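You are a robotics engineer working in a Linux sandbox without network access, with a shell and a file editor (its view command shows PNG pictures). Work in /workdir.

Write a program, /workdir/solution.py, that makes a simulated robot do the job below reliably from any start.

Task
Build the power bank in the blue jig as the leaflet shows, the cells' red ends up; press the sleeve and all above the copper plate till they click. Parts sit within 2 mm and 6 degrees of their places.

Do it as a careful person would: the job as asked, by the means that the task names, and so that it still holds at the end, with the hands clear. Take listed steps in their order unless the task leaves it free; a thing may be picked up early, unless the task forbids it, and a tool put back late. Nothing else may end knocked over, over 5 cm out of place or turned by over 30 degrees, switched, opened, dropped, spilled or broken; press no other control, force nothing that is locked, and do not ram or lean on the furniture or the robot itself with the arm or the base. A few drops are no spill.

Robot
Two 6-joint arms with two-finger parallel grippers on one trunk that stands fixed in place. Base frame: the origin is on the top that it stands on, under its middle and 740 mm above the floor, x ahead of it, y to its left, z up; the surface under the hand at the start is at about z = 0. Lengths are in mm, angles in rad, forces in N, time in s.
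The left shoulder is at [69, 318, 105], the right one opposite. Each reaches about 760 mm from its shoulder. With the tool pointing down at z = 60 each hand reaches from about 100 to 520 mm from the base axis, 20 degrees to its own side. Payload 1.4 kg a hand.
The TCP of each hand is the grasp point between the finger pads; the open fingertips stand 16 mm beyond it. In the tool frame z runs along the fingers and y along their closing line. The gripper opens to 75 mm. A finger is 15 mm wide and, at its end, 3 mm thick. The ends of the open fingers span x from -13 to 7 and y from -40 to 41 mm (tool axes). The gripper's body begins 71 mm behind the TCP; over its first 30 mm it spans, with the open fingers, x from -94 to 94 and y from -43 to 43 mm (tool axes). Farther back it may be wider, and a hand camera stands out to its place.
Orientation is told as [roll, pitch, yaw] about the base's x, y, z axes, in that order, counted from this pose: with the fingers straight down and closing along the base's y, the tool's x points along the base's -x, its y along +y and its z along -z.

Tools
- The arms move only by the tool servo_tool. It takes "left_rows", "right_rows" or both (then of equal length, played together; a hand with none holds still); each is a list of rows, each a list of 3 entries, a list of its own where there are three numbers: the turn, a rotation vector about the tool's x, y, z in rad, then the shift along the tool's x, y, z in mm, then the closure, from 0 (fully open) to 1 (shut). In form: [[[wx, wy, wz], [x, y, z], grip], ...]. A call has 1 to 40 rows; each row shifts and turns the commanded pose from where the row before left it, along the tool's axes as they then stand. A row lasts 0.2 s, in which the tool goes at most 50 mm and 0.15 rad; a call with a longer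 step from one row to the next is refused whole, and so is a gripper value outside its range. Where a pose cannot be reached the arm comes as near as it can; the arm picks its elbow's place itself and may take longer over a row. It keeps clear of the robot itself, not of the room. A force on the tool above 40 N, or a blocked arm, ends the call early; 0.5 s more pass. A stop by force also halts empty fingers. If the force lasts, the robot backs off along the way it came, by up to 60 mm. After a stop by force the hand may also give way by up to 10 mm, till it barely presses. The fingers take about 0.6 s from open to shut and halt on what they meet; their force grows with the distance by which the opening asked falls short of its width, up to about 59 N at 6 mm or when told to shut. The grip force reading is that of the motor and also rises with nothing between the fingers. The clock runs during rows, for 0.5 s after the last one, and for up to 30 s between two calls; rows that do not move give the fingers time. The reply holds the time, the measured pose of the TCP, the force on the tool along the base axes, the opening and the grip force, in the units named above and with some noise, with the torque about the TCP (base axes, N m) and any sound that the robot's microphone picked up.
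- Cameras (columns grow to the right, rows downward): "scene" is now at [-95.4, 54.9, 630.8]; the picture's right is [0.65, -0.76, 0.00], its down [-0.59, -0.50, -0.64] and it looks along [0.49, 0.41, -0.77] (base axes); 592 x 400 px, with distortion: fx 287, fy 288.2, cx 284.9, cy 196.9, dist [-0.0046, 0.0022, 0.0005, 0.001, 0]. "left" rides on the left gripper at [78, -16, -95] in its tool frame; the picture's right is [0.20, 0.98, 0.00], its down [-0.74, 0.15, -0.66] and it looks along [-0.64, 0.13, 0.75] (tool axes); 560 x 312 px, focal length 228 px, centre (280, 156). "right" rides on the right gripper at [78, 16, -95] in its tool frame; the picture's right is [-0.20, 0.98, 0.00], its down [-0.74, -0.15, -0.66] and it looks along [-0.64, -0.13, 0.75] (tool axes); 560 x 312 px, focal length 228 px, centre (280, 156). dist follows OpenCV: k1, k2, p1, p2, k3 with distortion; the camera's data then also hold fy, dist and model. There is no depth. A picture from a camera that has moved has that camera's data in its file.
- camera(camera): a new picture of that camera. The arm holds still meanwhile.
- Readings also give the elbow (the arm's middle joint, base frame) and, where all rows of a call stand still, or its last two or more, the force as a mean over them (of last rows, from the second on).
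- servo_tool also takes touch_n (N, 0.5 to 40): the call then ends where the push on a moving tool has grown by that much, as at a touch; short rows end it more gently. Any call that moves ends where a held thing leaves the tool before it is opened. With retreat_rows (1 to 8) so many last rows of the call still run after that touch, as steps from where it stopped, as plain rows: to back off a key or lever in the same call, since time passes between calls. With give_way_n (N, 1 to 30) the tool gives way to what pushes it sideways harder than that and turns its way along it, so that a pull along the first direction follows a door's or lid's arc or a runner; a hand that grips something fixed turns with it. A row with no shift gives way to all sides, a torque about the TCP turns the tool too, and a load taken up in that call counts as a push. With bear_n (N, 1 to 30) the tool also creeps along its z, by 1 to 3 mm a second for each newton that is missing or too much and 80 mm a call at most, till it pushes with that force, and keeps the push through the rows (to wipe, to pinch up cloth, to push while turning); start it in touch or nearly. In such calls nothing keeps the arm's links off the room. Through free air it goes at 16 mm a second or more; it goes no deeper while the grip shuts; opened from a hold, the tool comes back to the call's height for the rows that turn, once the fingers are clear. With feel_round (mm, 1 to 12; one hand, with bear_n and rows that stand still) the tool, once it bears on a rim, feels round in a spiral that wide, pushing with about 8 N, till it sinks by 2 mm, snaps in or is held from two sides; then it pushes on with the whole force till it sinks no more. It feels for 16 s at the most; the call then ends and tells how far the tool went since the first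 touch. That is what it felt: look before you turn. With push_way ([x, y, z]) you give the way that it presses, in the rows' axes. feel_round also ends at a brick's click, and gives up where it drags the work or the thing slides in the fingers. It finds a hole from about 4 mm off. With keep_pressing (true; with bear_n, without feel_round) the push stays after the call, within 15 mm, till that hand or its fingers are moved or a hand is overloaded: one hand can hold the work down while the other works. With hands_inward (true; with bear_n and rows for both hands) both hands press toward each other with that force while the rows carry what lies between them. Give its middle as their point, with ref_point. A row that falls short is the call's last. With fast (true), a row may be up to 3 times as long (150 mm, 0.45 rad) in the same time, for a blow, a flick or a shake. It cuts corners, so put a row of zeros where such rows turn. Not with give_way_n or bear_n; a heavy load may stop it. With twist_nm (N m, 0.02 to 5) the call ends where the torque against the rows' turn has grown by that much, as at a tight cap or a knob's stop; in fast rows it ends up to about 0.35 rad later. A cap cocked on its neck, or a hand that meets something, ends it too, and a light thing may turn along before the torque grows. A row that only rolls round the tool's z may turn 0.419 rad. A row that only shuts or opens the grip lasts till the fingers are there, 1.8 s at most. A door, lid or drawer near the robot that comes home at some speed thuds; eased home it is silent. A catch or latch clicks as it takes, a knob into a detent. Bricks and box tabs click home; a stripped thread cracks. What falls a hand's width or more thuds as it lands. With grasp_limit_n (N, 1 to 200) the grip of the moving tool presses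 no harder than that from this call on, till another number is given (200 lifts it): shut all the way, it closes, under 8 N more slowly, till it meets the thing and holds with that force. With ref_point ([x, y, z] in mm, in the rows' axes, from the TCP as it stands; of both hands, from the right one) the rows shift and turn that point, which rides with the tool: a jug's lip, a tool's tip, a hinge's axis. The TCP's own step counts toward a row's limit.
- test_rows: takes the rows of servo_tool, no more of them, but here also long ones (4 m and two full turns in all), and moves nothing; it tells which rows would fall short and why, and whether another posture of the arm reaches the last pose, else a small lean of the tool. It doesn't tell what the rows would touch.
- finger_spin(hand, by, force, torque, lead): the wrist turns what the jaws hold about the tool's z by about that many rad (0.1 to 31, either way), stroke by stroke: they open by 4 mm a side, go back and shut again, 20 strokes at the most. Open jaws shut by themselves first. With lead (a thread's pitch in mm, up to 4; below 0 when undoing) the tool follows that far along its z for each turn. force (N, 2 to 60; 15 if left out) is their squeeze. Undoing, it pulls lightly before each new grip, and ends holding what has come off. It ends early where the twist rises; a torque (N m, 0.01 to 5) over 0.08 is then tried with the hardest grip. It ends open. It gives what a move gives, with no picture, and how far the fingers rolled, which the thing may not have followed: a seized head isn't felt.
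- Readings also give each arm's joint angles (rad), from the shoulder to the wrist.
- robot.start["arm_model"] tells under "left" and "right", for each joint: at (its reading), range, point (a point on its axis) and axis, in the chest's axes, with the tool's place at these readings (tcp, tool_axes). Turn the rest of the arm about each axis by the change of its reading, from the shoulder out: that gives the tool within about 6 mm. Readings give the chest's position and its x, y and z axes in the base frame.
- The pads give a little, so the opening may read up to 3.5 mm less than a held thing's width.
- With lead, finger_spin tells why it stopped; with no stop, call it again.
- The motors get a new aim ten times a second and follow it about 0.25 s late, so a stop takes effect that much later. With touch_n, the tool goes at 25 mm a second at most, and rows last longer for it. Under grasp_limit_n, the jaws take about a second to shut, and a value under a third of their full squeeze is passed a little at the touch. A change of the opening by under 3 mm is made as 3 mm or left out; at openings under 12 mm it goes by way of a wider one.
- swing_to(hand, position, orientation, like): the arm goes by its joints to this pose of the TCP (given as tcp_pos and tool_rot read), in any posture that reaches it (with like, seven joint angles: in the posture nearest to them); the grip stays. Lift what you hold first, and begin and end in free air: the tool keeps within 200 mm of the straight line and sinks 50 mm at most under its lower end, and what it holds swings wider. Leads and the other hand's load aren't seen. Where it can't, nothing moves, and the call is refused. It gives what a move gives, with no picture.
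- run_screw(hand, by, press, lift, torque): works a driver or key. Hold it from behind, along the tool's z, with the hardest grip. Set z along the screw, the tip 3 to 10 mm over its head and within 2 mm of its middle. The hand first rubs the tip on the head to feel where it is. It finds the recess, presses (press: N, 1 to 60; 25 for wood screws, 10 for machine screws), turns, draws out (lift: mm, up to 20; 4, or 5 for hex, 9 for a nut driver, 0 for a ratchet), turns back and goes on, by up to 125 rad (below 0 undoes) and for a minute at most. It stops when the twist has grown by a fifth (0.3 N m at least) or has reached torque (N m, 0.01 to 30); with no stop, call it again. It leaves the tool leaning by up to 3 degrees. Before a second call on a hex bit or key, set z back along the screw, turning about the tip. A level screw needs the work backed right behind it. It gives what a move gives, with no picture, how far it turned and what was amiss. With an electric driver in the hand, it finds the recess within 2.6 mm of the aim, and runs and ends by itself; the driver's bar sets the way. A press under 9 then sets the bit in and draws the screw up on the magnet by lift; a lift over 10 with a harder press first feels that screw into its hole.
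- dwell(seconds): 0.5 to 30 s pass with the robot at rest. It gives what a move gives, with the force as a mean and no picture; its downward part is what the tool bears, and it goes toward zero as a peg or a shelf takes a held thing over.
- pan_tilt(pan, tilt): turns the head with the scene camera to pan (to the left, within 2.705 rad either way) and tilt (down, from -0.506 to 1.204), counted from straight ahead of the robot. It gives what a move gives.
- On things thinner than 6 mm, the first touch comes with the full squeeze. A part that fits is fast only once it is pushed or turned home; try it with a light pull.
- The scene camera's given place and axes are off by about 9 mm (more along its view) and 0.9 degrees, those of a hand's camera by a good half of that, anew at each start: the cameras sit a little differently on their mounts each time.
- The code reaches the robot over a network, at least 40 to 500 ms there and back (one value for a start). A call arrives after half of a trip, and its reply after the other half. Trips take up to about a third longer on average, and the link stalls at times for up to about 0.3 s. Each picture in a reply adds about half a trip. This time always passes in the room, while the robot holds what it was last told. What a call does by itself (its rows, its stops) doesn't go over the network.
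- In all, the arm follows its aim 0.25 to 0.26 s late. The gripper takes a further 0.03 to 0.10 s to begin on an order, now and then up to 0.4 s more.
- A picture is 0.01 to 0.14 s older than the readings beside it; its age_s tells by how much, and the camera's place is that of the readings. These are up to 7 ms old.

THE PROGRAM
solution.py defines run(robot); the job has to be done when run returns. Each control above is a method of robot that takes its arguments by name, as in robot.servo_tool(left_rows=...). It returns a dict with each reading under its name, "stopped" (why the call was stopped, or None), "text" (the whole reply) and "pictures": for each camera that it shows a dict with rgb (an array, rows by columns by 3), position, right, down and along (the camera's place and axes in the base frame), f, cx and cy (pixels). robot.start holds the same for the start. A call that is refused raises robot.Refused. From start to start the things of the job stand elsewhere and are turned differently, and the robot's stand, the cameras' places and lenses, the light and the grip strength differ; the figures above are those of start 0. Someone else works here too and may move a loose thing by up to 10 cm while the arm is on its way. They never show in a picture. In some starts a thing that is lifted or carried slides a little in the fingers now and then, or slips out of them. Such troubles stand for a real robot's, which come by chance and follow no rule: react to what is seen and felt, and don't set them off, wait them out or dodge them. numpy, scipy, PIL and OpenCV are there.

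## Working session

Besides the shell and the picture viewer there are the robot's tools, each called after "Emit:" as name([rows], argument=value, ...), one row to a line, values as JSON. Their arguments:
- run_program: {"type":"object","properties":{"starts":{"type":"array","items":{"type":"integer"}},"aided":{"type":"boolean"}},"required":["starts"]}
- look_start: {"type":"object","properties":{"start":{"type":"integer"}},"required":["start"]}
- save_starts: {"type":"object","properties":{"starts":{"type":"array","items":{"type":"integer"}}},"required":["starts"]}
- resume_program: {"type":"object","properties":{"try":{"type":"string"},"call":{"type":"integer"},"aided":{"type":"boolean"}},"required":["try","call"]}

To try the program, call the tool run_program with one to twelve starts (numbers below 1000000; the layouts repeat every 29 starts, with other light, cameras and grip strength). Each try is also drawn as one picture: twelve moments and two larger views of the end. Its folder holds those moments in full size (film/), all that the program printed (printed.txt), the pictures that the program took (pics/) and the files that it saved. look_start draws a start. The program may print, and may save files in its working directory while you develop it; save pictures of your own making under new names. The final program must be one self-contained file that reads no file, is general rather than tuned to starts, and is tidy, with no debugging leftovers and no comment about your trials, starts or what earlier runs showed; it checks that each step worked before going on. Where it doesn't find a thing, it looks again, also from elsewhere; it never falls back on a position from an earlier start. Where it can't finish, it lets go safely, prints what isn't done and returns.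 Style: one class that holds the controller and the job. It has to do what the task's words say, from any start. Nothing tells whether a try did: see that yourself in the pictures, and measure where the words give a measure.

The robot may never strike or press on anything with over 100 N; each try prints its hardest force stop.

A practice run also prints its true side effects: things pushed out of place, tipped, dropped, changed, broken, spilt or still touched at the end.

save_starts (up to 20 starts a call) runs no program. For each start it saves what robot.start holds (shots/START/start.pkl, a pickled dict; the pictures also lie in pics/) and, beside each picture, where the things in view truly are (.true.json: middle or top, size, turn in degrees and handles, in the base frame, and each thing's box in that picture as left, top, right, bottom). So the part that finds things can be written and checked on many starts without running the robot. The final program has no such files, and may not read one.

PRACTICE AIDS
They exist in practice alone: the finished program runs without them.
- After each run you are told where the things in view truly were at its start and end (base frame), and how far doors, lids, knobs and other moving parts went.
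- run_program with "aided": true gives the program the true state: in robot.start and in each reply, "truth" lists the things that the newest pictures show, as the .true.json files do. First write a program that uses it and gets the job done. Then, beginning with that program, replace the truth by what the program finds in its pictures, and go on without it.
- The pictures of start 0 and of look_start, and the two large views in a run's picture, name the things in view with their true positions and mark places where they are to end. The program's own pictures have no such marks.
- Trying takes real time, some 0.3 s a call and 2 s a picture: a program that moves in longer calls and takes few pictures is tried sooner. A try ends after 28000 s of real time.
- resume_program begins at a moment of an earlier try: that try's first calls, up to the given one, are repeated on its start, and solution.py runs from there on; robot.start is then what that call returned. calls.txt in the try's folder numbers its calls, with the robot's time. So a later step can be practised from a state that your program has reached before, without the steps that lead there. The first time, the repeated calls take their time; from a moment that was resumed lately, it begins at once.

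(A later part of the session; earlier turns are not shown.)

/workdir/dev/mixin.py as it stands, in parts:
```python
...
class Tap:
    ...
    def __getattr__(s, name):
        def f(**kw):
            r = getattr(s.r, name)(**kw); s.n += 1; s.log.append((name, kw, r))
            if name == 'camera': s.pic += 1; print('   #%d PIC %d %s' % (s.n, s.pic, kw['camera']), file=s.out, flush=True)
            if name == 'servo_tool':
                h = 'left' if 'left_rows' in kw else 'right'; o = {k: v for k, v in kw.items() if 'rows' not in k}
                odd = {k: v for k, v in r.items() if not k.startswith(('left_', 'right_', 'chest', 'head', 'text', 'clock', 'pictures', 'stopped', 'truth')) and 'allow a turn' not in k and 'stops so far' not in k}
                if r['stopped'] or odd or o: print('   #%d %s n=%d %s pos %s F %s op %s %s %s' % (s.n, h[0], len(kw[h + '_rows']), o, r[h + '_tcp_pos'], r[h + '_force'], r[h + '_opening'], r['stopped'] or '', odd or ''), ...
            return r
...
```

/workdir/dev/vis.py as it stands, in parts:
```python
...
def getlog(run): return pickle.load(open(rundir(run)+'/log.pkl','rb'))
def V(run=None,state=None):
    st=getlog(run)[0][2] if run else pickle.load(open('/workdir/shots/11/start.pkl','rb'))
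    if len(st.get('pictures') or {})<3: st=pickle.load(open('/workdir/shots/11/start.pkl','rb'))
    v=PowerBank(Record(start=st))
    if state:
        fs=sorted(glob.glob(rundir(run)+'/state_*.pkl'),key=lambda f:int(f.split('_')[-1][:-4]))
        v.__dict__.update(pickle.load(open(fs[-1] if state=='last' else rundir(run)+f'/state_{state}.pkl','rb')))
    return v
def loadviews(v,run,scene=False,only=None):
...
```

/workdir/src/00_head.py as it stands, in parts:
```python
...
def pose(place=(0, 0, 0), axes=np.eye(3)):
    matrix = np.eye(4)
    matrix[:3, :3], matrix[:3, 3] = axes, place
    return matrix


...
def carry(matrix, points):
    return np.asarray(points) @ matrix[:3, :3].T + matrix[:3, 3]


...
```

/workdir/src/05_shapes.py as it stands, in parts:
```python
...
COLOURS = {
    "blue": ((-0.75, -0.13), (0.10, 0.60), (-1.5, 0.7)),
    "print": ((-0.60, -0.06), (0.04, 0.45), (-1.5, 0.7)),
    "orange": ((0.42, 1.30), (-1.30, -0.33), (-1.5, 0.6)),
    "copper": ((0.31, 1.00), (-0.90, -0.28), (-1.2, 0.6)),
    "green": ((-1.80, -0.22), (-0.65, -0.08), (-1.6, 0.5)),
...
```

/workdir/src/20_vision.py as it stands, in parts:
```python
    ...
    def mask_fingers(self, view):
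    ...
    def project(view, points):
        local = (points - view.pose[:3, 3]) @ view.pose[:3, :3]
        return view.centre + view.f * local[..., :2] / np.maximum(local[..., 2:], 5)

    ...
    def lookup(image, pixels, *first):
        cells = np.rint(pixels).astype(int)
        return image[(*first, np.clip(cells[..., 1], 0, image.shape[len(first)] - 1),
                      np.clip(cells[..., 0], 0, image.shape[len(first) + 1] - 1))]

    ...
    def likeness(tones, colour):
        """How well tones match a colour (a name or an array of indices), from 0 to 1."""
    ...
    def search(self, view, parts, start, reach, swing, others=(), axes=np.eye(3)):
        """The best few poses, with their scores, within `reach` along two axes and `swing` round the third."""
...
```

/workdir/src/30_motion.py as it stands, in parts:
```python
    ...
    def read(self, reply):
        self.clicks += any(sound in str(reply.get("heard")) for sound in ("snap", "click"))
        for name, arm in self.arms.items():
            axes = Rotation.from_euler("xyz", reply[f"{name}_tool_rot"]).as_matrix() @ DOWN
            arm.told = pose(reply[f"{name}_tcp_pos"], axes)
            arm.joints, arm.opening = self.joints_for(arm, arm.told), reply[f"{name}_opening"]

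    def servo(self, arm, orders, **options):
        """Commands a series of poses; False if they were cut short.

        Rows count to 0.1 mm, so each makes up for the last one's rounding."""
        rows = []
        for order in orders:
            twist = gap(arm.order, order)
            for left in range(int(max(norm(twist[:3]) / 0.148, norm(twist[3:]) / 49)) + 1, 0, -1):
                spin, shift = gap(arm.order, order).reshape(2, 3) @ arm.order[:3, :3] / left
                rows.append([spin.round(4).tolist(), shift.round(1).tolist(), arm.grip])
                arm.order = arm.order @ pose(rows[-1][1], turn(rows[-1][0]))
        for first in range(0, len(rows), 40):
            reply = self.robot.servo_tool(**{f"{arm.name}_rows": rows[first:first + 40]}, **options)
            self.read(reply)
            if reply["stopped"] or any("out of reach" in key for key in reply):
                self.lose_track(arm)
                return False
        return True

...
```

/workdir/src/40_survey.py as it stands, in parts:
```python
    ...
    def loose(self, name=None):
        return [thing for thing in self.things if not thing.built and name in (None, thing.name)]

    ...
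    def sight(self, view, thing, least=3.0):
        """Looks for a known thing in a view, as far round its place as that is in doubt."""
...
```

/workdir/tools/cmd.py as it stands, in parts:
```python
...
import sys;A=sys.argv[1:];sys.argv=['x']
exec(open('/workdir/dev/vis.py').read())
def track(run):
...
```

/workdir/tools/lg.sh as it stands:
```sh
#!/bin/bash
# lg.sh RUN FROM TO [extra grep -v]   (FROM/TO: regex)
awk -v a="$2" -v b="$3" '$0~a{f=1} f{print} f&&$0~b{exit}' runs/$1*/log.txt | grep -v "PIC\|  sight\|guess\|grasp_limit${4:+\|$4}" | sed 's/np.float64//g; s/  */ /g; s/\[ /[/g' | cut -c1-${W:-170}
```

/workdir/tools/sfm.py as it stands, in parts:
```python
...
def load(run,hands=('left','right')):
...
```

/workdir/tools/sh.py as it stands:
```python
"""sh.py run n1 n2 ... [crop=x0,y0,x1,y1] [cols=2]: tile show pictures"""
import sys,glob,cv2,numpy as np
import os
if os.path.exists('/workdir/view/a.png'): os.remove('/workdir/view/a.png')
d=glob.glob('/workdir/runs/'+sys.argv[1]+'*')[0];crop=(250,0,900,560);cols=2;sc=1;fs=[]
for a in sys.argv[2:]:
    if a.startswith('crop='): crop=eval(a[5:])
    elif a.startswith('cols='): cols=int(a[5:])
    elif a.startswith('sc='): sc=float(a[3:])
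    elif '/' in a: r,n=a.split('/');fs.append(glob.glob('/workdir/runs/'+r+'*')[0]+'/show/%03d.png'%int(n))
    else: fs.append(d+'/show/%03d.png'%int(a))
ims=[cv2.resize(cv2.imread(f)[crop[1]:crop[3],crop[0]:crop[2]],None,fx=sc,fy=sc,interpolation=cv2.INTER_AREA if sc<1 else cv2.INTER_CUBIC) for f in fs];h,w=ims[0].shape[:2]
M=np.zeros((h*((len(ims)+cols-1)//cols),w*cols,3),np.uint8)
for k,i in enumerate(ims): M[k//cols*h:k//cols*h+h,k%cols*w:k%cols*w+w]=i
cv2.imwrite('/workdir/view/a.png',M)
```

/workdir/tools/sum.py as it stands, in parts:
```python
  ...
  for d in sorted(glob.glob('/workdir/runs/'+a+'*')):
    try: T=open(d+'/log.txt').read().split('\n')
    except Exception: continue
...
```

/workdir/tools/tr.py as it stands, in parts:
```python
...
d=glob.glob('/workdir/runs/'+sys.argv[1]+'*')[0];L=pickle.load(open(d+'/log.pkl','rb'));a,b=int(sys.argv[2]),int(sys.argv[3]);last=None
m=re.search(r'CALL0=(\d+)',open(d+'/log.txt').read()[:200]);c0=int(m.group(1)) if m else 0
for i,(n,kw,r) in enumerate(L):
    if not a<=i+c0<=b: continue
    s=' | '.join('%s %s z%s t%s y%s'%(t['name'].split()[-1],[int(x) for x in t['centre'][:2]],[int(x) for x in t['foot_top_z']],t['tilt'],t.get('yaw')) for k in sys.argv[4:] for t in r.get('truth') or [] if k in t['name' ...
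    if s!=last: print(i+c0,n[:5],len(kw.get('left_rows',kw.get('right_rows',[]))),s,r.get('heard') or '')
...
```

View /workdir/view/a.png

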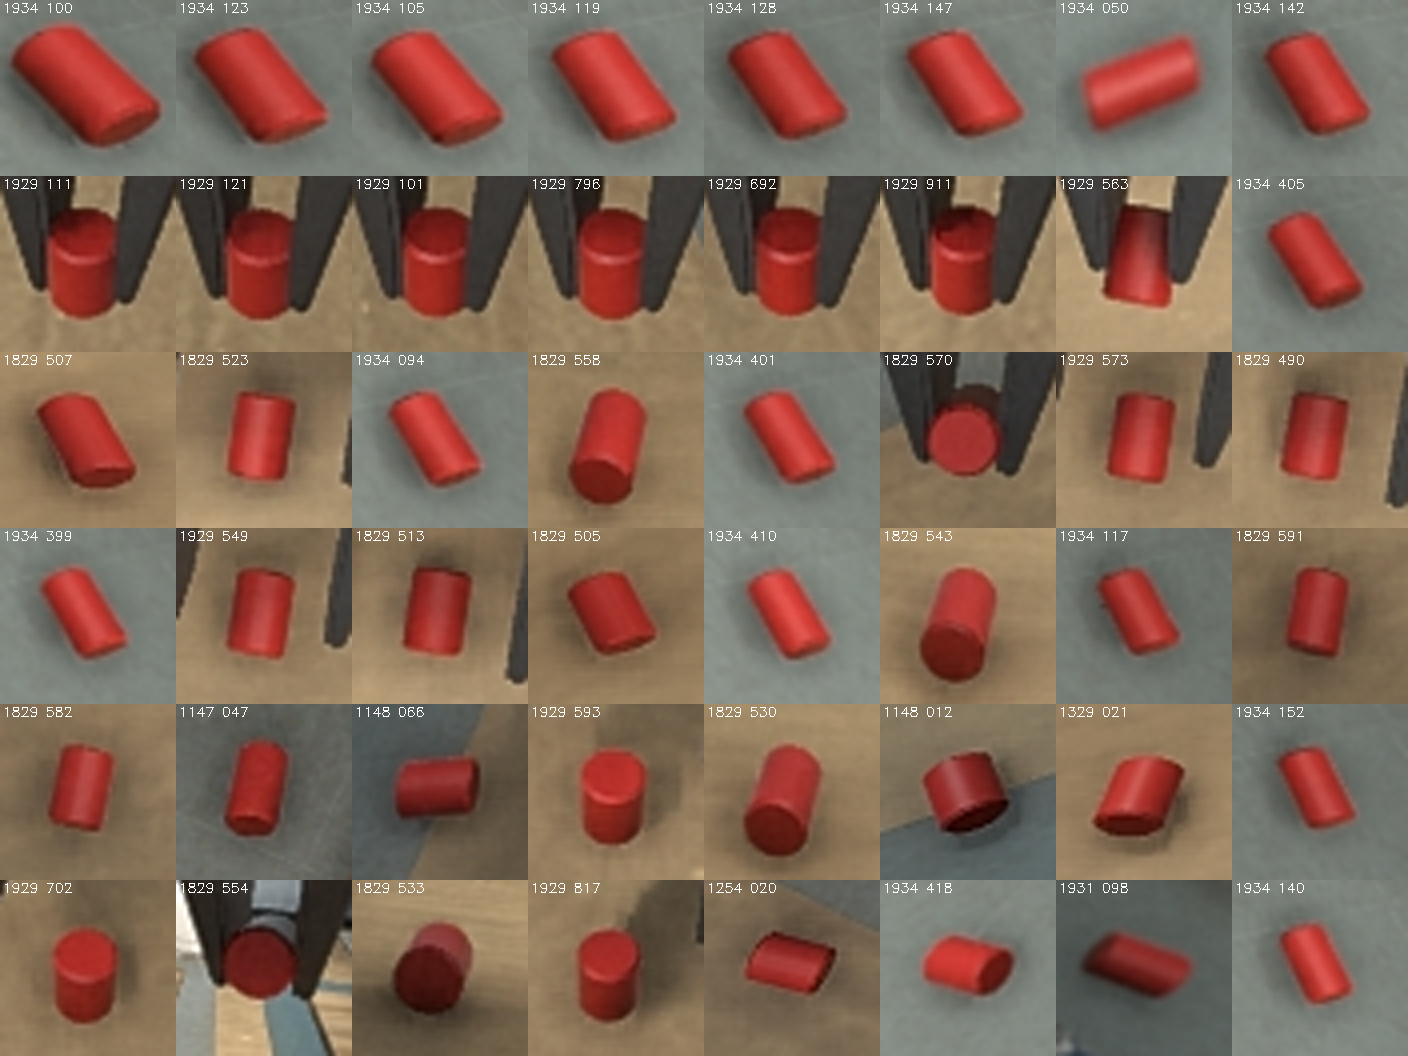

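```bash
cd /workdir && cat > /tmp/conv.py <<'E'
import pickle,glob,numpy as np
for d in sorted(glob.glob('/workdir/runs/01[2-9]_start*')):
    st=sorted(glob.glob(d+'/state_*.pkl'),key=lambda f:int(f.split('_')[-1][:-4]))
    if not st: continue
    try: S=pickle.load(open(st[0],'rb')); L=pickle.load(open(d+'/log.pkl','rb'))
    except Exception as e: continue
    tr={}
    for n,kw,r in L[:80]:
        for t in r.get('truth') or []:
            if t.get('tilt'): tr.setdefault(t['name'],t)
    del L
    o=[]
    for t in S['things']:
        if t.pose[2,2]<0.9:
            c=[x for x in tr.values() if np.hypot(*(np.array(x['centre'][:2])-t.pose[:2,3]))<45]
            if c: o.append('%s top->%.0f truth yaw %s tilt %s'%(t.name,np.degrees(np.arctan2(t.pose[1,2],t.pose[0,2])),c[0]['yaw'],c[0]['tilt']))
    print(d.split('/')[-1],o)
S=pickle.load(open('/workdir/runs/019_start29/state_494.pkl','rb'))
print([(t.name,t.pose[:3,2].round(2),t.pose[:3,3].round()) for t in S['things'] if t.name=='button'])
E
python /tmp/conv.py; python - <<'E'
import pickle
L=pickle.load(open('/workdir/runs/019_start29/log.pkl','rb'))
for i in (504,505,506,513,516,528,529,536,537): r=L[i][2]; print(i,r.get('left_tcp_pos'),r.get('left_tool_rot'),r.get('left_opening'))
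E
```

```text
012_start29 []
012_start31 []
012_start48 ['cell top->84 truth yaw -4.0 tilt 90', 'button top->8 truth yaw 102.0 tilt 90', 'torch top->-93 truth yaw 1.0 tilt 90']
012_start54 ['indicator top->-85 truth yaw -173.0 tilt 34']
013_start29 []
013_start31 []
016_start31 []
017_start31 []
018_start29 ['button top->151 truth yaw -119.0 tilt 90']
018_start31 []
018_start32 []
019_start29 []
019_start30 ['button top->-14 truth yaw -102.0 tilt 90', 'torch top->-92 truth yaw -1.0 tilt 90']
019_start31 []
019_start34 ['button top->-91 truth yaw 20.0 tilt 90']
[('button', array([-0.85,  0.52,  0.  ]), array([120., 159.,   5.]))]
504 [117.9, 154.6, 15.5] [0.059, 0.527, -0.468] 21.0
505 [117.9, 154.5, 15.5] [0.059, 0.529, -0.468] 21.0
506 [117.9, 154.6, 15.4] [0.059, 0.529, -0.468] 21.0
513 [115.4, 157.5, 101.4] [-0.005, 0.475, -0.5] 8.4
516 [116.6, 154.6, 23.4] [0.063, 0.545, -0.466] 8.4
528 [116.7, 153.2, 15.3] [0.057, 0.524, -0.48] 21.4
529 [116.3, 152.9, 15.3] [0.057, 0.524, -0.48] 21.2
536 [126.8, 532.9, 23.2] [-0.016, -0.808, 0.591] 8.4
537 [128.5, 533.2, 24.0] [-0.016, -0.811, 0.587] 8.4
```

```bash
cd /workdir && tools/lg.sh 019_start34 'MARK 145' 'MARK 210' 'land\|rub [864] \|rub 0' | head -40; python tools/sh.py 019_start34 148 150 156 158 169 210 crop=330,60,830,560 cols=3 sc=0.9
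```

```text
== MARK 145 built cell cpu 83 wall 515
PLAN cell left 6.31 [195.48 89.75 -0.22] [0.14 0. -0.99] 35.3
 spot cell 0.4 1.0 [-0.18 -0.14 -0.77 0.83 -0.92 0.41]
 spot cell 0.4 1.0 [-0.18 -0.14 -0.77 0.83 -0.92 0.41]
 load cell 0.55 110 [1.14 2.6 -0.2 1.72 -0.08 0.35] wide 0.56 111 [1.17 2.79 -0.21 1.6 -0.05 0.6 ]
 stack 0.47 1255 [-0.1 0.01 0.34 1.52 0.81 0.71] 0.48 815 [0.5 0.33 0.23 0.01]
 load cell 0.55 109 [0.8 2.06 -0.14 1.42 -0.11 0.32] wide 0.56 108 [0.81 2.15 -0.12 1.26 -0.07 0.59]
 stack 0.43 1170 [-0.02 0.12 0.29 -0.27 0.11 -0.01] 0.47 863 [0.33 0.12 0.06 -0.01]
== MARK 156 aimed cell cpu 85 wall 539
 touch [-0.13 0. 1.24 24.48]
 down 0.0 58.89
 AGAIN cell
 load cell 0.47 110 [0.31 -0.32 -0.05 1.04 -0.17 -0.07] wide 0.5 106 [-0.27 -1.11 0.02 2.71 -0.75 -2.49]
 stack 0.28 1176 [0.05 -0.11 0.23 2.37 1.94 0.32] 0.1 771 [-0.27 -1.46 0.79 -0.12]
== MARK 165 aimed cell cpu 85 wall 583
 touch [-0.23 -18.28 3.04 2.47]
 down 8.0 35.49
 AGAIN cell
 load cell 0.55 107 [0. -0.17 0.04 1.39 -0.01 -0.71] wide 0.63 107 [-0.36 -2.44 0.05 5.91 -1.23 -6.54]
 stack 0.14 1114 [0.12 0.06 0.2 -0.59 1.76 -0.29] 0.07 730 [0.05 -0.88 -0.2 -0.06]
== MARK 174 aimed cell cpu 85 wall 638
 touch [-0.56 -17.87 4.14 2.3 ]
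 down 3.0 35.89
 AGAIN cell
 load cell 0.6 107 [-0.01 0.17 0.04 1.41 -0.01 -0.75] wide 0.66 107 [-0.37 -1.92 0.06 5.64 -1.17 -6.21]
 stack 0.2 1095 [0.05 -0.13 0.23 2.71 2.05 0.42] 0.05 701 [-0.05 -0.55 -0.01 -0.05]
== MARK 183 aimed cell cpu 86 wall 687
 touch [-0.29 -19.93 5.12 1.33]
 down 14.0 33.48
 AGAIN cell
 load cell 0.47 106 [-0.32 0.7 0.07 1.12 -0.47 -0.09] wide 0.47 109 [-0.47 -0.01 0.08 2.61 -0.89 -2.11]
 stack 0.45 1285 [-0.1 0.1 -0.01 -0.55 -0.58 1.15] 0.45 872 [-0.01 0.23 0.01 0.11]
== MARK 192 aimed cell cpu 86 wall 727
 touch [0.13 4.51 -1.1 -1.96]
 down 0.0 28.51
 AGAIN cell
 load cell 0.53 106 [-0.73 0.88 0.1 0.92 -0.27 -0.15] wide 0.53 107 [-0.87 0.08 0.13 2.55 -0.7 -2.31]
 stack 0.39 1278 [-0.09 0.12 0.1 -1.5 -1.4 1.18] 0.45 841 [0.16 0.4 -0.35 0.07]
== MARK 204 aimed cell cpu 86 wall 792
 touch [-0.15 2.41 0.5 -7.04][ WARN:0@0.020] global loadsave.cpp:275 findDecoder imread_('/workdir/runs/019_start34/show/150.png'): can't open/read file: check file path/integrity
Traceback (most recent call last):
  File "/workdir/tools/sh.py", line 12, in <module>
    ims=[cv2.resize(cv2.imread(f)[crop[1]:crop[3],crop[0]:crop[2]],None,fx=sc,fy=sc,interpolation=cv2.INTER_AREA if sc<1 else cv2.INTER_CUBIC) for f in fs];h,w=ims[0].shape[:2]
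                    ~~~~~~~~~~~~~^^^^^^^^^^^^^^^^^^^^^^^^^^^^^^^^^
TypeError: 'NoneType' object is not subscriptable
```

View /workdir/view/a.png

```text
The path /workdir/view/a.png does not exist. Please provide a valid path.
```

```bash
cd /workdir && ls runs/019_start34/show | tr '\n' ' ' | cut -c1-420; echo; cat > tools/cells.py <<'E'
"""cells.py RUN a b: tcp and things near the tcp along calls"""
import pickle,sys,glob,re,numpy as np
d=glob.glob('/workdir/runs/'+sys.argv[1]+'*')[0];L=pickle.load(open(d+'/log.pkl','rb'));a,b=int(sys.argv[2]),int(sys.argv[3])
m=re.search(r'CALL0=(\d+)',open(d+'/log.txt').read()[:200]);c0=int(m.group(1)) if m else 0
last={}
for i,(n,kw,r) in enumerate(L):
    if not a<=i+c0<=b or n!='servo_tool': continue
    h='left' if 'left_rows' in kw else 'right'; s=[]; cur={}
    for t in r.get('truth') or []:
        k='%s %s z%s t%s'%(t['name'].split()[-1],[int(x) for x in t['centre'][:2]],[int(x) for x in t['foot_top_z']],t['tilt']); cur[k]=1
        if last and k not in last: s.append(k)
    last=cur
    print(i+c0,len(kw[h+'_rows']),[int(x) for x in r[h+'_tcp_pos']],'F%.0f'%r[h+'_force'][2],r[h+'_opening'],' | '.join(s).replace(', ',',')[:int(sys.argv[4]) if len(sys.argv)>4 else 130],r.get('heard') or '',(r['stopped'] or '')[:30])
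E
python tools/cells.py 019_start34 150 175;  python tools/sh.py 019_start34 154 156 165 210 crop=330,60,830,560 cols=4 sc=0.75
```

```text
066.png 068.png 074.png 076.png 079.png 084.png 087.png 089.png 095.png 097.png 100.png 105.png 108.png 110.png 116.png 118.png 122.png 127.png 131.png 137.png 139.png 145.png 148.png 154.png 156.png 165.png 174.png 183.png 192.png 204.png 210.png 213.png 219.png 221.png 227.png 230.png 236.png 238.png 245.png 248.png 254.png 256.png 264.png 267.png 273.png 275.png 281.png 284.png 290.png 292.png 298.png 301.png 309.

150 3 [194, 69, 73] F2 35.8   
151 1 [195, 70, 72] F0 16.8   
152 10 [194, 71, 156] F-2 16.8 cell [196,86] z[84,149] t0  
153 10 [246, 30, 171] F3 16.8 cell [247,42] z[99,164] t1  
155 5 [247, 30, 154] F13 16.8 plate [260,10] z[14,20] t0 | frame [261,10] z[16,92] t0 | cell [271,42] z[18,84] t2 | cell [251,42] z[81,148] t5 | module [525,-19  
157 5 [246, 30, 152] F16 16.8 cap [260,10] z[12,22] t0 | plate [261,10] z[14,19] t0 | frame [261,9] z[16,91] t0 | cell [271,41] z[18,84] t3 | cell [251,42] z[80  
158 16 [246, 31, 153] F9 16.8 cap [260,10] z[12,23] t0 | plate [261,10] z[14,20] t0 | frame [257,10] z[16,96] t7 | cell [268,42] z[18,86] t8 | cell [246,43] z[8  
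159 16 [248, 30, 154] F7 16.8 frame [258,9] z[17,96] t5 | cell [270,42] z[18,85] t6 | cell [249,42] z[82,147] t1  
160 16 [245, 31, 153] F7 16.8 plate [261,10] z[15,20] t0 | frame [257,10] z[16,97] t8 | cell [268,43] z[18,86] t9 | cell [246,43] z[81,147] t1  
161 16 [242, 31, 152] F6 16.8 plate [261,10] z[14,20] t0 | frame [254,10] z[16,99] t11 | cell [266,43] z[17,86] t13 | cell [242,43] z[80,146] t1  
162 16 [240, 30, 152] F4 16.8 plate [261,10] z[15,20] t0 | frame [254,10] z[16,99] t12 | cell [265,42] z[17,86] t14 | cell [241,43] z[80,146] t1  
163 2 [238, 30, 152] F2 16.8 frame [253,10] z[16,100] t13 | cell [265,42] z[17,87] t15 | cell [240,43] z[80,146] t1  
164 5 [228, 33, 144] F4 16.8 cap [260,10] z[12,22] t0 | plate [261,10] z[15,19] t0 | frame [240,11] z[16,104] t31 | cell [258,43] z[16,85] t31 | cell [227,44]   
166 5 [229, 35, 128] F8 16.8 frame [228,10] z[16,97] t53 | cell [262,42] z[16,76] t53 | cell [226,46] z[57,124] t5  
167 16 [231, 35, 128] F3 16.8 frame [228,11] z[16,98] t54 | cell [261,42] z[15,76] t51 | cell [226,46] z[57,124] t6  
168 16 [231, 35, 127] F8 16.8 cap [260,10] z[12,23] t0 | plate [261,10] z[15,20] t0 | frame [227,11] z[16,96] t56 | cell [261,42] z[16,75] t53 | cell [226,46] z  
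169 16 [230, 34, 127] F6 16.8 cell [261,42] z[16,75] t54 | cell [225,46] z[56,123] t6  
170 16 [229, 34, 127] F5 16.8   
171 16 [228, 34, 127] F4 16.8 cell [225,46] z[56,123] t5  
172 2 [225, 33, 127] F4 16.8 frame [225,11] z[17,94] t60 | cell [261,42] z[17,74] t57 | cell [223,46] z[55,122] t6  
173 5 [230, 34, 130] F1 16.8 frame [228,11] z[17,97] t54 | cell [262,43] z[17,76] t54 | cell [226,46] z[59,126] t5  
175 5 [227, 34, 127] F7 16.8 cap [260,10] z[12,22] t0 | plate [261,10] z[15,19] t0 | frame [226,11] z[16,95] t57 | cell [261,42] z[17,74] t57 | cell [224,46] z  
```

View /workdir/view/a.png

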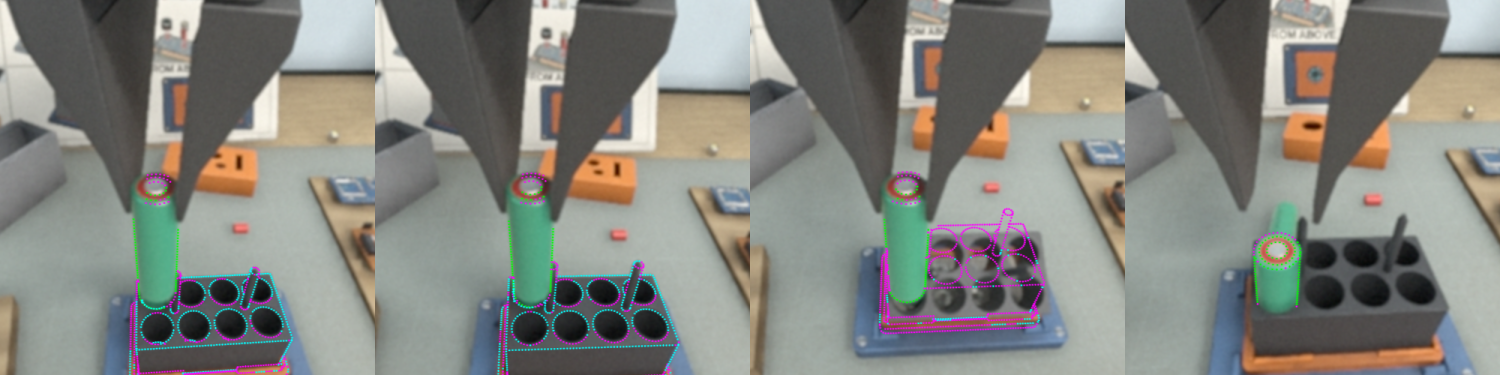

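```bash
cd /workdir && tools/lg.sh 019_start31 'MARK 236' 'XXXX' 'land\|^explore\|stack' | head -90 | cut -c1-150; python tools/cells.py 019_start31 240 250
```

```text
== MARK 236 built cell cpu 64 wall 738
PLAN cell left 7.62 [428.37 266.89 -0.08] [0.28 0. -0.96] 35.3
 spot cell 0.61 1.0 [0.23 0.09 -0.45 -0.83 0.54 -1.17]
 spot cell 0.61 1.0 [0.23 0.09 -0.45 -0.83 0.54 -1.17]
 #244 l n=10 {} pos [424.1, 267.8, 134.2] F [-0.5, 0.3, -0.5] op 0.0 stopped in row 8 (left hand): the held thing left the tool; the commanded pose is
 LOST cell
== MARK 245 lost cpu 65 wall 756
PLAN cell left 14.48 [168.56 325.95 -0.06] [-0.14 0. -0.99] 35.3
 spot cell 0.66 1.0 [0.14 0.04 -7.44 -0.11 1.04 0.21]
 spot cell 0.66 1.0 [0.14 0.04 -7.44 -0.11 1.04 0.21]
 NEW cell 93 0.15 [462.23 289.92 8.89] 0.0 []
SHIFT cell [434.48 303.06 8.49] ('left', (11.366462700273846), array([133.75, 197.14, 8.9 ]), (6.123233995736766e-17), array([1., 0., -0.]))
 #354 l n=1 {} pos [264.6, 298.5, 460.7] F [-0.7, 1.0, 1.4] op 29.6 {'heard': 'thud'}
 spot cell 0.89 0.63 [-0.02 0.16 -0.11 -1.13 -0.5 -0.31]
 spot cell 0.65 1.0 [0.02 0.15 -0.07 -0.16 -0.17 -0.62]
 load cell 0.58 80 [-0.02 1.01 0.52 0.29 -0.51 0.31] wide 0.62 81 [0.01 0.92 0.51 -1.02 -0.25 1.69]
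 #367 l n=5 {} pos [148.8, 160.8, 31.2] F [0.9, -1.2, 1.5] op 17.0 {'left hand out of reach, approached as far as the arm can': "row 1 (row 1: the arm
 put 10.7
 load cell 0.61 80 [-0. 1.8 0. 0.09 -0.33 0.21] wide 0.62 81 [0.06 0.29 0.42 -1.9 0.08 2.66]
 put 0.06
SHIFT cell [435.05 303.78 8.9 ] ('left', (10.430796598614542), array([121.85, 185.25, 8.9 ]), (6.123233995736766e-17), array([1., 0., -0.]))
 spot cell 0.62 1.0 [0.04 0.24 -0. 0.08 0.01 -1.24]
 spot cell 0.62 1.0 [0.03 0.26 0.03 -0.55 -0.06 -1.15]
 load cell 0.6 79 [-0.02 0.61 -0.11 -0.37 -0.23 0.33] wide 0.65 78 [0.05 -0.46 0.18 -2.57 0.14 2.79]
 put 1.8
SHIFT cell [120.9 185.01 8.9 ] ('right', (31.200446340929645), array([135., -116., 0.]), (1.0), array([-0.74, 0. , -0.67]))
 spot cell 0.79 0.41 [0.08 -0.05 -0.03 1.05 0.21 0.83]
 spot cell 0.58 1.0 [0.13 -0. -0.72 1.85 0.94 0.89]
 load cell 0.46 87 [0.08 4.92 0.03 0.85 0.55 0.81] wide 0.66 83 [0.16 10.36 0.14 2.29 0.39 3.02]
 SLID
 put 3.2
SHIFT cell [124.27 186.52 8.9 ] ('right', (30.206561539968256), array([135., -116., 0.]), (1.0), array([-0.74, 0. , -0.67]))
 spot cell 0.71 0.6 [0.05 -0.1 -0.08 0.51 0.76 0.6 ]
 spot cell 0.51 1.0 [0.11 0.02 -0.3 0.53 0.45 0.84]
 load cell 0.49 75 [0.06 -0.2 0.03 -0.5 0.35 -0.65] wide 0.59 84 [0.15 10.85 0.1 3.5 0.34 2.43]
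 put 0.39
SHIFT cell [119.07 192.84 8.9 ] ('right', (30.22449371056999), array([135., -116., 0.]), (1.0), array([-0.74, 0. , -0.67]))
 spot cell 0.76 0.42 [0.1 -0.07 -0.07 1.38 0.37 0.97]
 spot cell 0.53 1.0 [0.16 -0.01 -0.6 1.5 0.67 1.31]
 load cell 0.53 75 [0.27 -0.02 0.24 -0.1 0.28 -0.52] wide 0.63 81 [0.16 10.19 0.11 3.2 0.36 2.51]
 put 0.27
SHIFT cell [123.78 195.11 8.9 ] ('right', (30.25777298490523), array([135., -116., 0.]), (1.0), array([-0.74, 0. , -0.67]))
 spot cell 0.76 0.43 [0.07 -0.06 -0.02 1.04 -0.04 0.85]
 spot cell 0.46 1.0 [0.1 -0.03 -0.53 0.65 0.87 0.84]
 load cell 0.54 74 [0.12 -0.19 0.1 -0.74 0.41 -0.54] wide 0.69 83 [0.14 10.33 0.11 2.33 0.31 3.38]
 SLID
 put 10.34
== MARK 553 end cpu 158 wall 1805
240 4 [424, 268, 80] F3 34.8   
241 3 [423, 269, 72] F4 34.8   
242 1 [423, 267, 71] F-1 34.8   
243 1 [423, 268, 71] F0 16.6   
244 10 [424, 267, 134] F-0 0.0 cell [456,269] z[0,19] t90  stopped in row 8 (left hand): 
245 1 [424, 267, 134] F-2 74.7 cell [464,291] z[-4,22] t90  
246 1 [424, 267, 134] F0 35.9   
247 9 [169, 321, 102] F1 35.9   
250 4 [167, 324, 77] F-2 35.9   
```

```bash
cd /workdir && cat dev/vis.py; python - <<'E'
import pickle
for run,ids in (('019_start31',(244,367)),('019_start29',(511,))):
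    L=pickle.load(open('/workdir/runs/%s/log.pkl'%run,'rb'))
    for i in ids:
        r=L[i][2]; print(i,r['stopped'],[v for k,v in r.items() if 'reach' in k],r['left_joint angles'],r['left_tool_rot'])
    if run[-2:]=='31':
        for i in range(247,262): print(i,L[i][0],len(L[i][1].get('left_rows',[])),L[i][2].get('left_tcp_pos'),L[i][2].get('left_opening'),L[i][2].get('left_joint angles'))
E
python tools/sh.py 019_start34 371 379 406 431 crop=300,150,850,560 cols=2 sc=1.2
```

```text
import sys,pickle,numpy as np,cv2,glob,os,time
exec(''.join(open(f).read() for f in sorted(glob.glob('/workdir/src/[0-9]*.py'))))
np.set_printoptions(precision=2,suppress=True,linewidth=170)
I4=np.eye(4)
VERB=[0]
def _say(self,*a):
    if VERB[0]: print(*[round(float(x),2) if isinstance(x,(float,np.floating)) else x for x in a])
PowerBank.say=_say;PowerBank.show=lambda *a:None;PowerBank.mark=lambda s,t:None
def rundir(run): return glob.glob(f'/workdir/runs/{run}*')[0]
def getlog(run): return pickle.load(open(rundir(run)+'/log.pkl','rb'))
def V(run=None,state=None):
    st=getlog(run)[0][2] if run else pickle.load(open('/workdir/shots/11/start.pkl','rb'))
    if len(st.get('pictures') or {})<3: st=pickle.load(open('/workdir/shots/11/start.pkl','rb'))
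    v=PowerBank(Record(start=st))
    if state:
        fs=sorted(glob.glob(rundir(run)+'/state_*.pkl'),key=lambda f:int(f.split('_')[-1][:-4]))
        v.__dict__.update(pickle.load(open(fs[-1] if state=='last' else rundir(run)+f'/state_{state}.pkl','rb')))
    return v
def loadviews(v,run,scene=False,only=None):
    L=getlog(run);last=L[0][2];out=[];k=0
    for n,kw,r in L:
        if 'clock' in r: last=r
        if n=='camera':
            k+=1
            if only and k not in only: continue
            for h,p in r['pictures'].items():
                if h=='scene' and not scene: continue
                w=v.view_of(h,p);w.name=f'{run[:3]}/{k}';w.k=k;w.truth=r.get('truth')
                if h!='scene':
                    arm=v.arms[h];w.joints=v.joints_for(arm,w.told@inverse(arm.mount));w.opening=last[h+'_opening'];v.place_view(w)
                out.append(w)
    return out
def overlay(v,view,fits,sc=3,pad=25,box=None,gam=.75,title='',dots=True,full=False):
    px=np.vstack(([] if full else [f.seen.pixels for f in fits if f.count]) or [np.array([[0,0],[599,399]])])
    lo=np.maximum(px.min(0)-pad,0).astype(int);hi=np.minimum(px.max(0)+pad,view.free.shape[::-1]).astype(int)
    if box: sc=min(box[0]/(hi[0]-lo[0]),box[1]/(hi[1]-lo[1]))
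    im=(255*np.clip(view.image[lo[1]:hi[1],lo[0]:hi[0]]/235,0,1)**gam).astype(np.uint8)[...,::-1]
    im=cv2.resize(im,None,fx=sc,fy=sc,interpolation=cv2.INTER_CUBIC)
    for f in fits:
        if not f.count or not dots: continue
        for p,w in zip(f.seen.pixels,f.pull):
            cv2.circle(im,tuple(np.rint(((p-lo+.5)*sc-.5)*16).astype(int)),14 if sc>1.6 else 6,(0,255,0) if w>.25 else (255,0,255),-1,cv2.LINE_AA,4)
    if view.camera!='scene': im=im[::-1,::-1].copy()
    cv2.putText(im,title,(3,12),0,.42,(0,255,255))
    return im
def tile(ims,cols,out='/workdir/view/a.png'):
    w=max(i.shape[1] for i in ims);h=max(i.shape[0] for i in ims)
    M=np.zeros((h*((len(ims)+cols-1)//cols),w*cols,3),np.uint8)
    for k,i in enumerate(ims): M[k//cols*h:k//cols*h+i.shape[0],k%cols*w:k%cols*w+i.shape[1]]=i
    cv2.imwrite(out,M)
def upgrade(v):
    for h,a in v.arms.items():
        if len(a.errors)==16: a.errors=np.r_[a.errors[:10],0,0,0,a.errors[10:]];a.slot=ERRORS*(h=='right')
    for s in v.sightings:
        for x in s.seen: x.trust=1
    v.calibrate(1);v.calibrate(1);v.calibrate(6);return v
244 stopped in row 8 (left hand): the held thing left the tool; the commanded pose is now the measured one [] [0.079, 0.257, 0.0, 1.487, 1.107, 1.56, 0.044] [-0.024, -0.29, -0.032]
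367 None ["row 1 (row 1: the arm would meet the robot's body; short by 6.0 mm and 0.0 rad)"] [0.993, -0.199, 0.0, 2.381, 0.935, 1.55, -0.04] [-0.021, -0.026, -1.033]
247 servo_tool 9 [169.4, 321.7, 102.5] 35.9 [0.075, -0.372, 0.0, 2.248, 1.393, 1.621, -0.51]
248 swing_to 0 [169.2, 321.9, 102.4] 35.9 [0.073, -0.372, 0.0, 2.248, 1.393, 1.621, -0.511]
249 camera 0 None None None
250 servo_tool 4 [167.0, 324.8, 77.3] 35.9 [0.096, -0.394, 0.0, 2.36, 1.293, 1.632, -0.599]
251 servo_tool 3 [167.7, 324.2, 68.1] 35.9 [0.099, -0.389, 0.0, 2.393, 1.25, 1.632, -0.599]
252 servo_tool 1 [167.2, 324.6, 68.2] 16.6 [0.098, -0.386, 0.0, 2.393, 1.253, 1.632, -0.6]
253 servo_tool 11 [159.4, 320.6, 154.8] 16.6 [0.264, -0.649, 0.0, 2.149, 1.515, 1.738, -0.433]
254 servo_tool 12 [267.7, 300.4, 454.9] 16.6 [-0.003, -0.447, 0.0, 1.056, 1.311, 1.571, 0.002]
255 swing_to 0 [267.5, 300.3, 452.7] 16.6 [0.002, -0.443, 0.0, 1.052, 1.321, 1.578, 0.003]
256 servo_tool 0 [266.9, 300.6, 452.2] 16.6 [0.002, -0.445, 0.0, 1.056, 1.321, 1.578, 0.003]
257 camera 0 None None None
258 servo_tool 0 [266.9, 300.6, 452.2] 16.6 [0.002, -0.445, 0.0, 1.056, 1.321, 1.578, 0.003]
259 camera 0 None None None
260 servo_tool 0 [267.0, 300.6, 452.1] 16.6 [0.002, -0.445, 0.0, 1.058, 1.321, 1.578, 0.003]
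261 servo_tool 17 [446.6, 315.9, 158.6] 16.6 [-0.161, 0.41, 0.0, 1.199, 1.426, 1.545, 1.251]
511 None ["row 5 (row 5: the arm would meet the robot's body; short by 6.0 mm and 0.0 rad)"] [-1.368, -0.724, 0.0, 2.712, 0.321, 1.363, -0.154] [-0.037, -0.852, 1.14]
```

View /workdir/view/a.png

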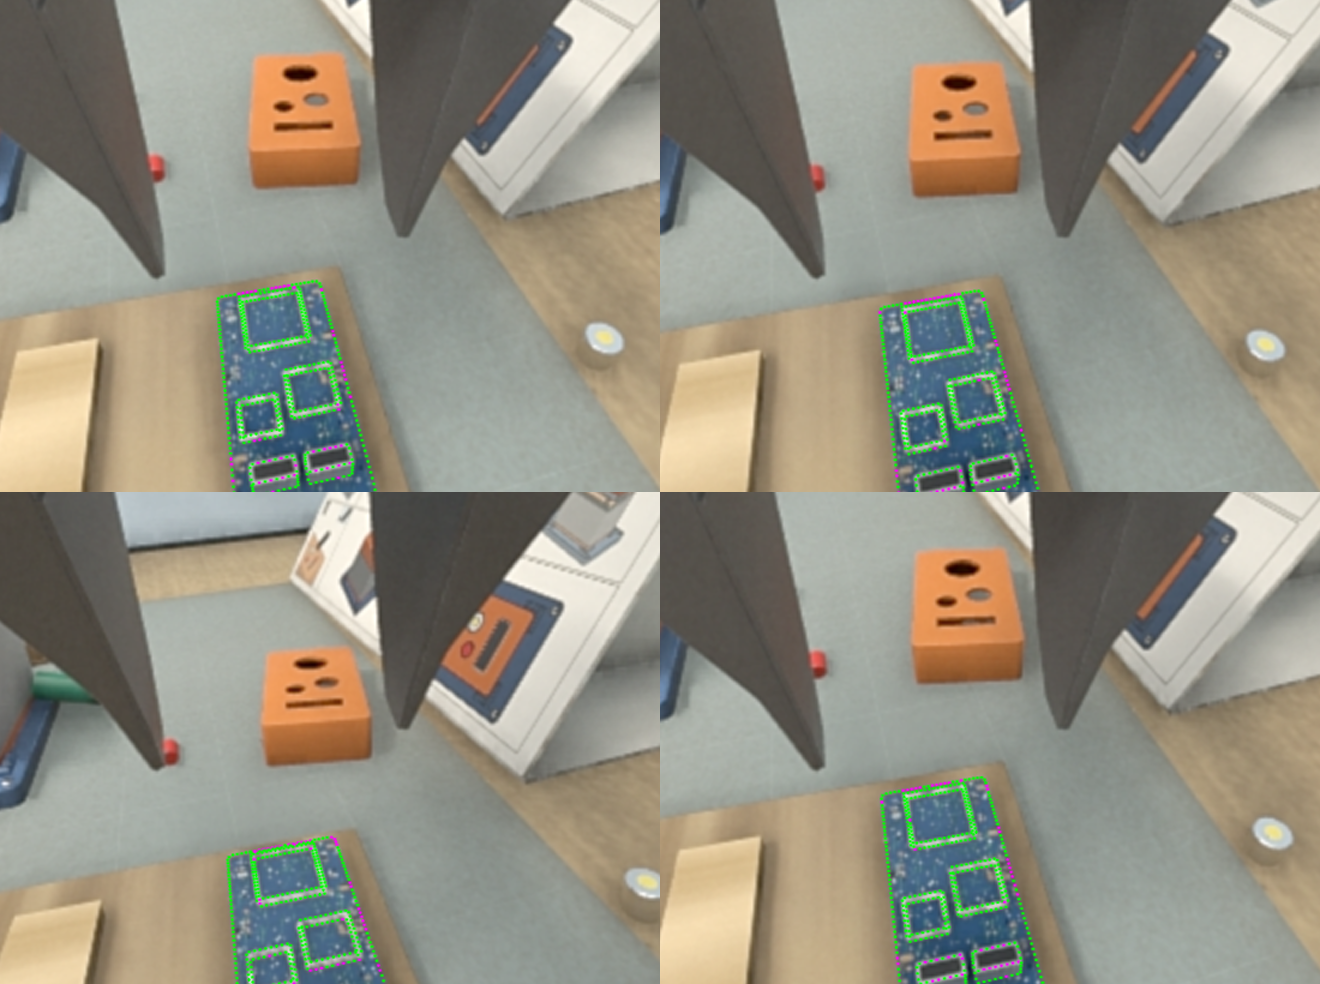

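```bash
cd /workdir && cat > /tmp/b.py <<'E'
exec(open('/workdir/dev/vis.py').read())
run='019_start34';v=V(run,368);L=getlog(run)
pics=[i for i,x in enumerate(L) if x[0]=='camera']
ws=loadviews(v,run,only=[pics.index(n)+1 for n in (371,379,406)])
t=v.loose('board')[0]
for w in ws:
    v.mask_fingers(w);f=v.sight(w,t);m=v.models['board']
    px=v.project(w,carry(f.pose,m.spots[:,:3]));tn=v.lookup(w.tones,px)
    print(f.score,f.fill)
    for c in np.unique(m.spots[:,3]).astype(int):
        k=m.spots[:,3]==c;print(list(COLOURS)[c],k.sum(),v.likeness(tn[k],list(COLOURS)[c]).mean(),np.percentile(tn[k],[10,50,90],0).T.round(2).tolist())
    print('casts',np.array(v.casts['right'])[-1],np.median(v.casts['right'],0))
E
python /tmp/b.py
```

```text
0.7241235962831734 0.38731053
print 72 0.95845306 [[-0.51, -0.33, -0.12], [0.08, 0.22, 0.3], [-0.87, -0.58, -0.33], [-0.2, -0.1, -0.02]]
steel 18 0.07570265 [[-0.02, -0.01, 0.01], [-0.03, -0.01, 0.01], [-1.12, -1.06, -0.97], [-0.04, -0.02, -0.01]]
casts [ 0.14 -0.27  4.88] [ 0.14 -0.27  4.97]
0.6957520116875805 0.30769795
print 72 0.9508721 [[-0.5, -0.34, -0.12], [0.07, 0.21, 0.3], [-0.89, -0.6, -0.39], [-0.22, -0.1, -0.02]]
steel 18 0.0 [[-0.03, -0.01, -0.0], [-0.03, -0.02, -0.0], [-1.16, -1.14, -1.06], [-0.05, -0.03, -0.02]]
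casts [ 0.14 -0.27  4.88] [ 0.14 -0.27  4.97]
0.6567416344011396 0.35604176
print 72 0.9424255 [[-0.38, -0.28, -0.08], [0.04, 0.2, 0.26], [-0.81, -0.54, -0.24], [-0.14, -0.07, -0.02]]
steel 18 0.055555556 [[-0.05, -0.04, -0.02], [-0.01, 0.0, 0.01], [-1.14, -1.11, -1.09], [-0.05, -0.04, -0.03]]
casts [ 0.14 -0.27  4.88] [ 0.14 -0.27  4.97]
```

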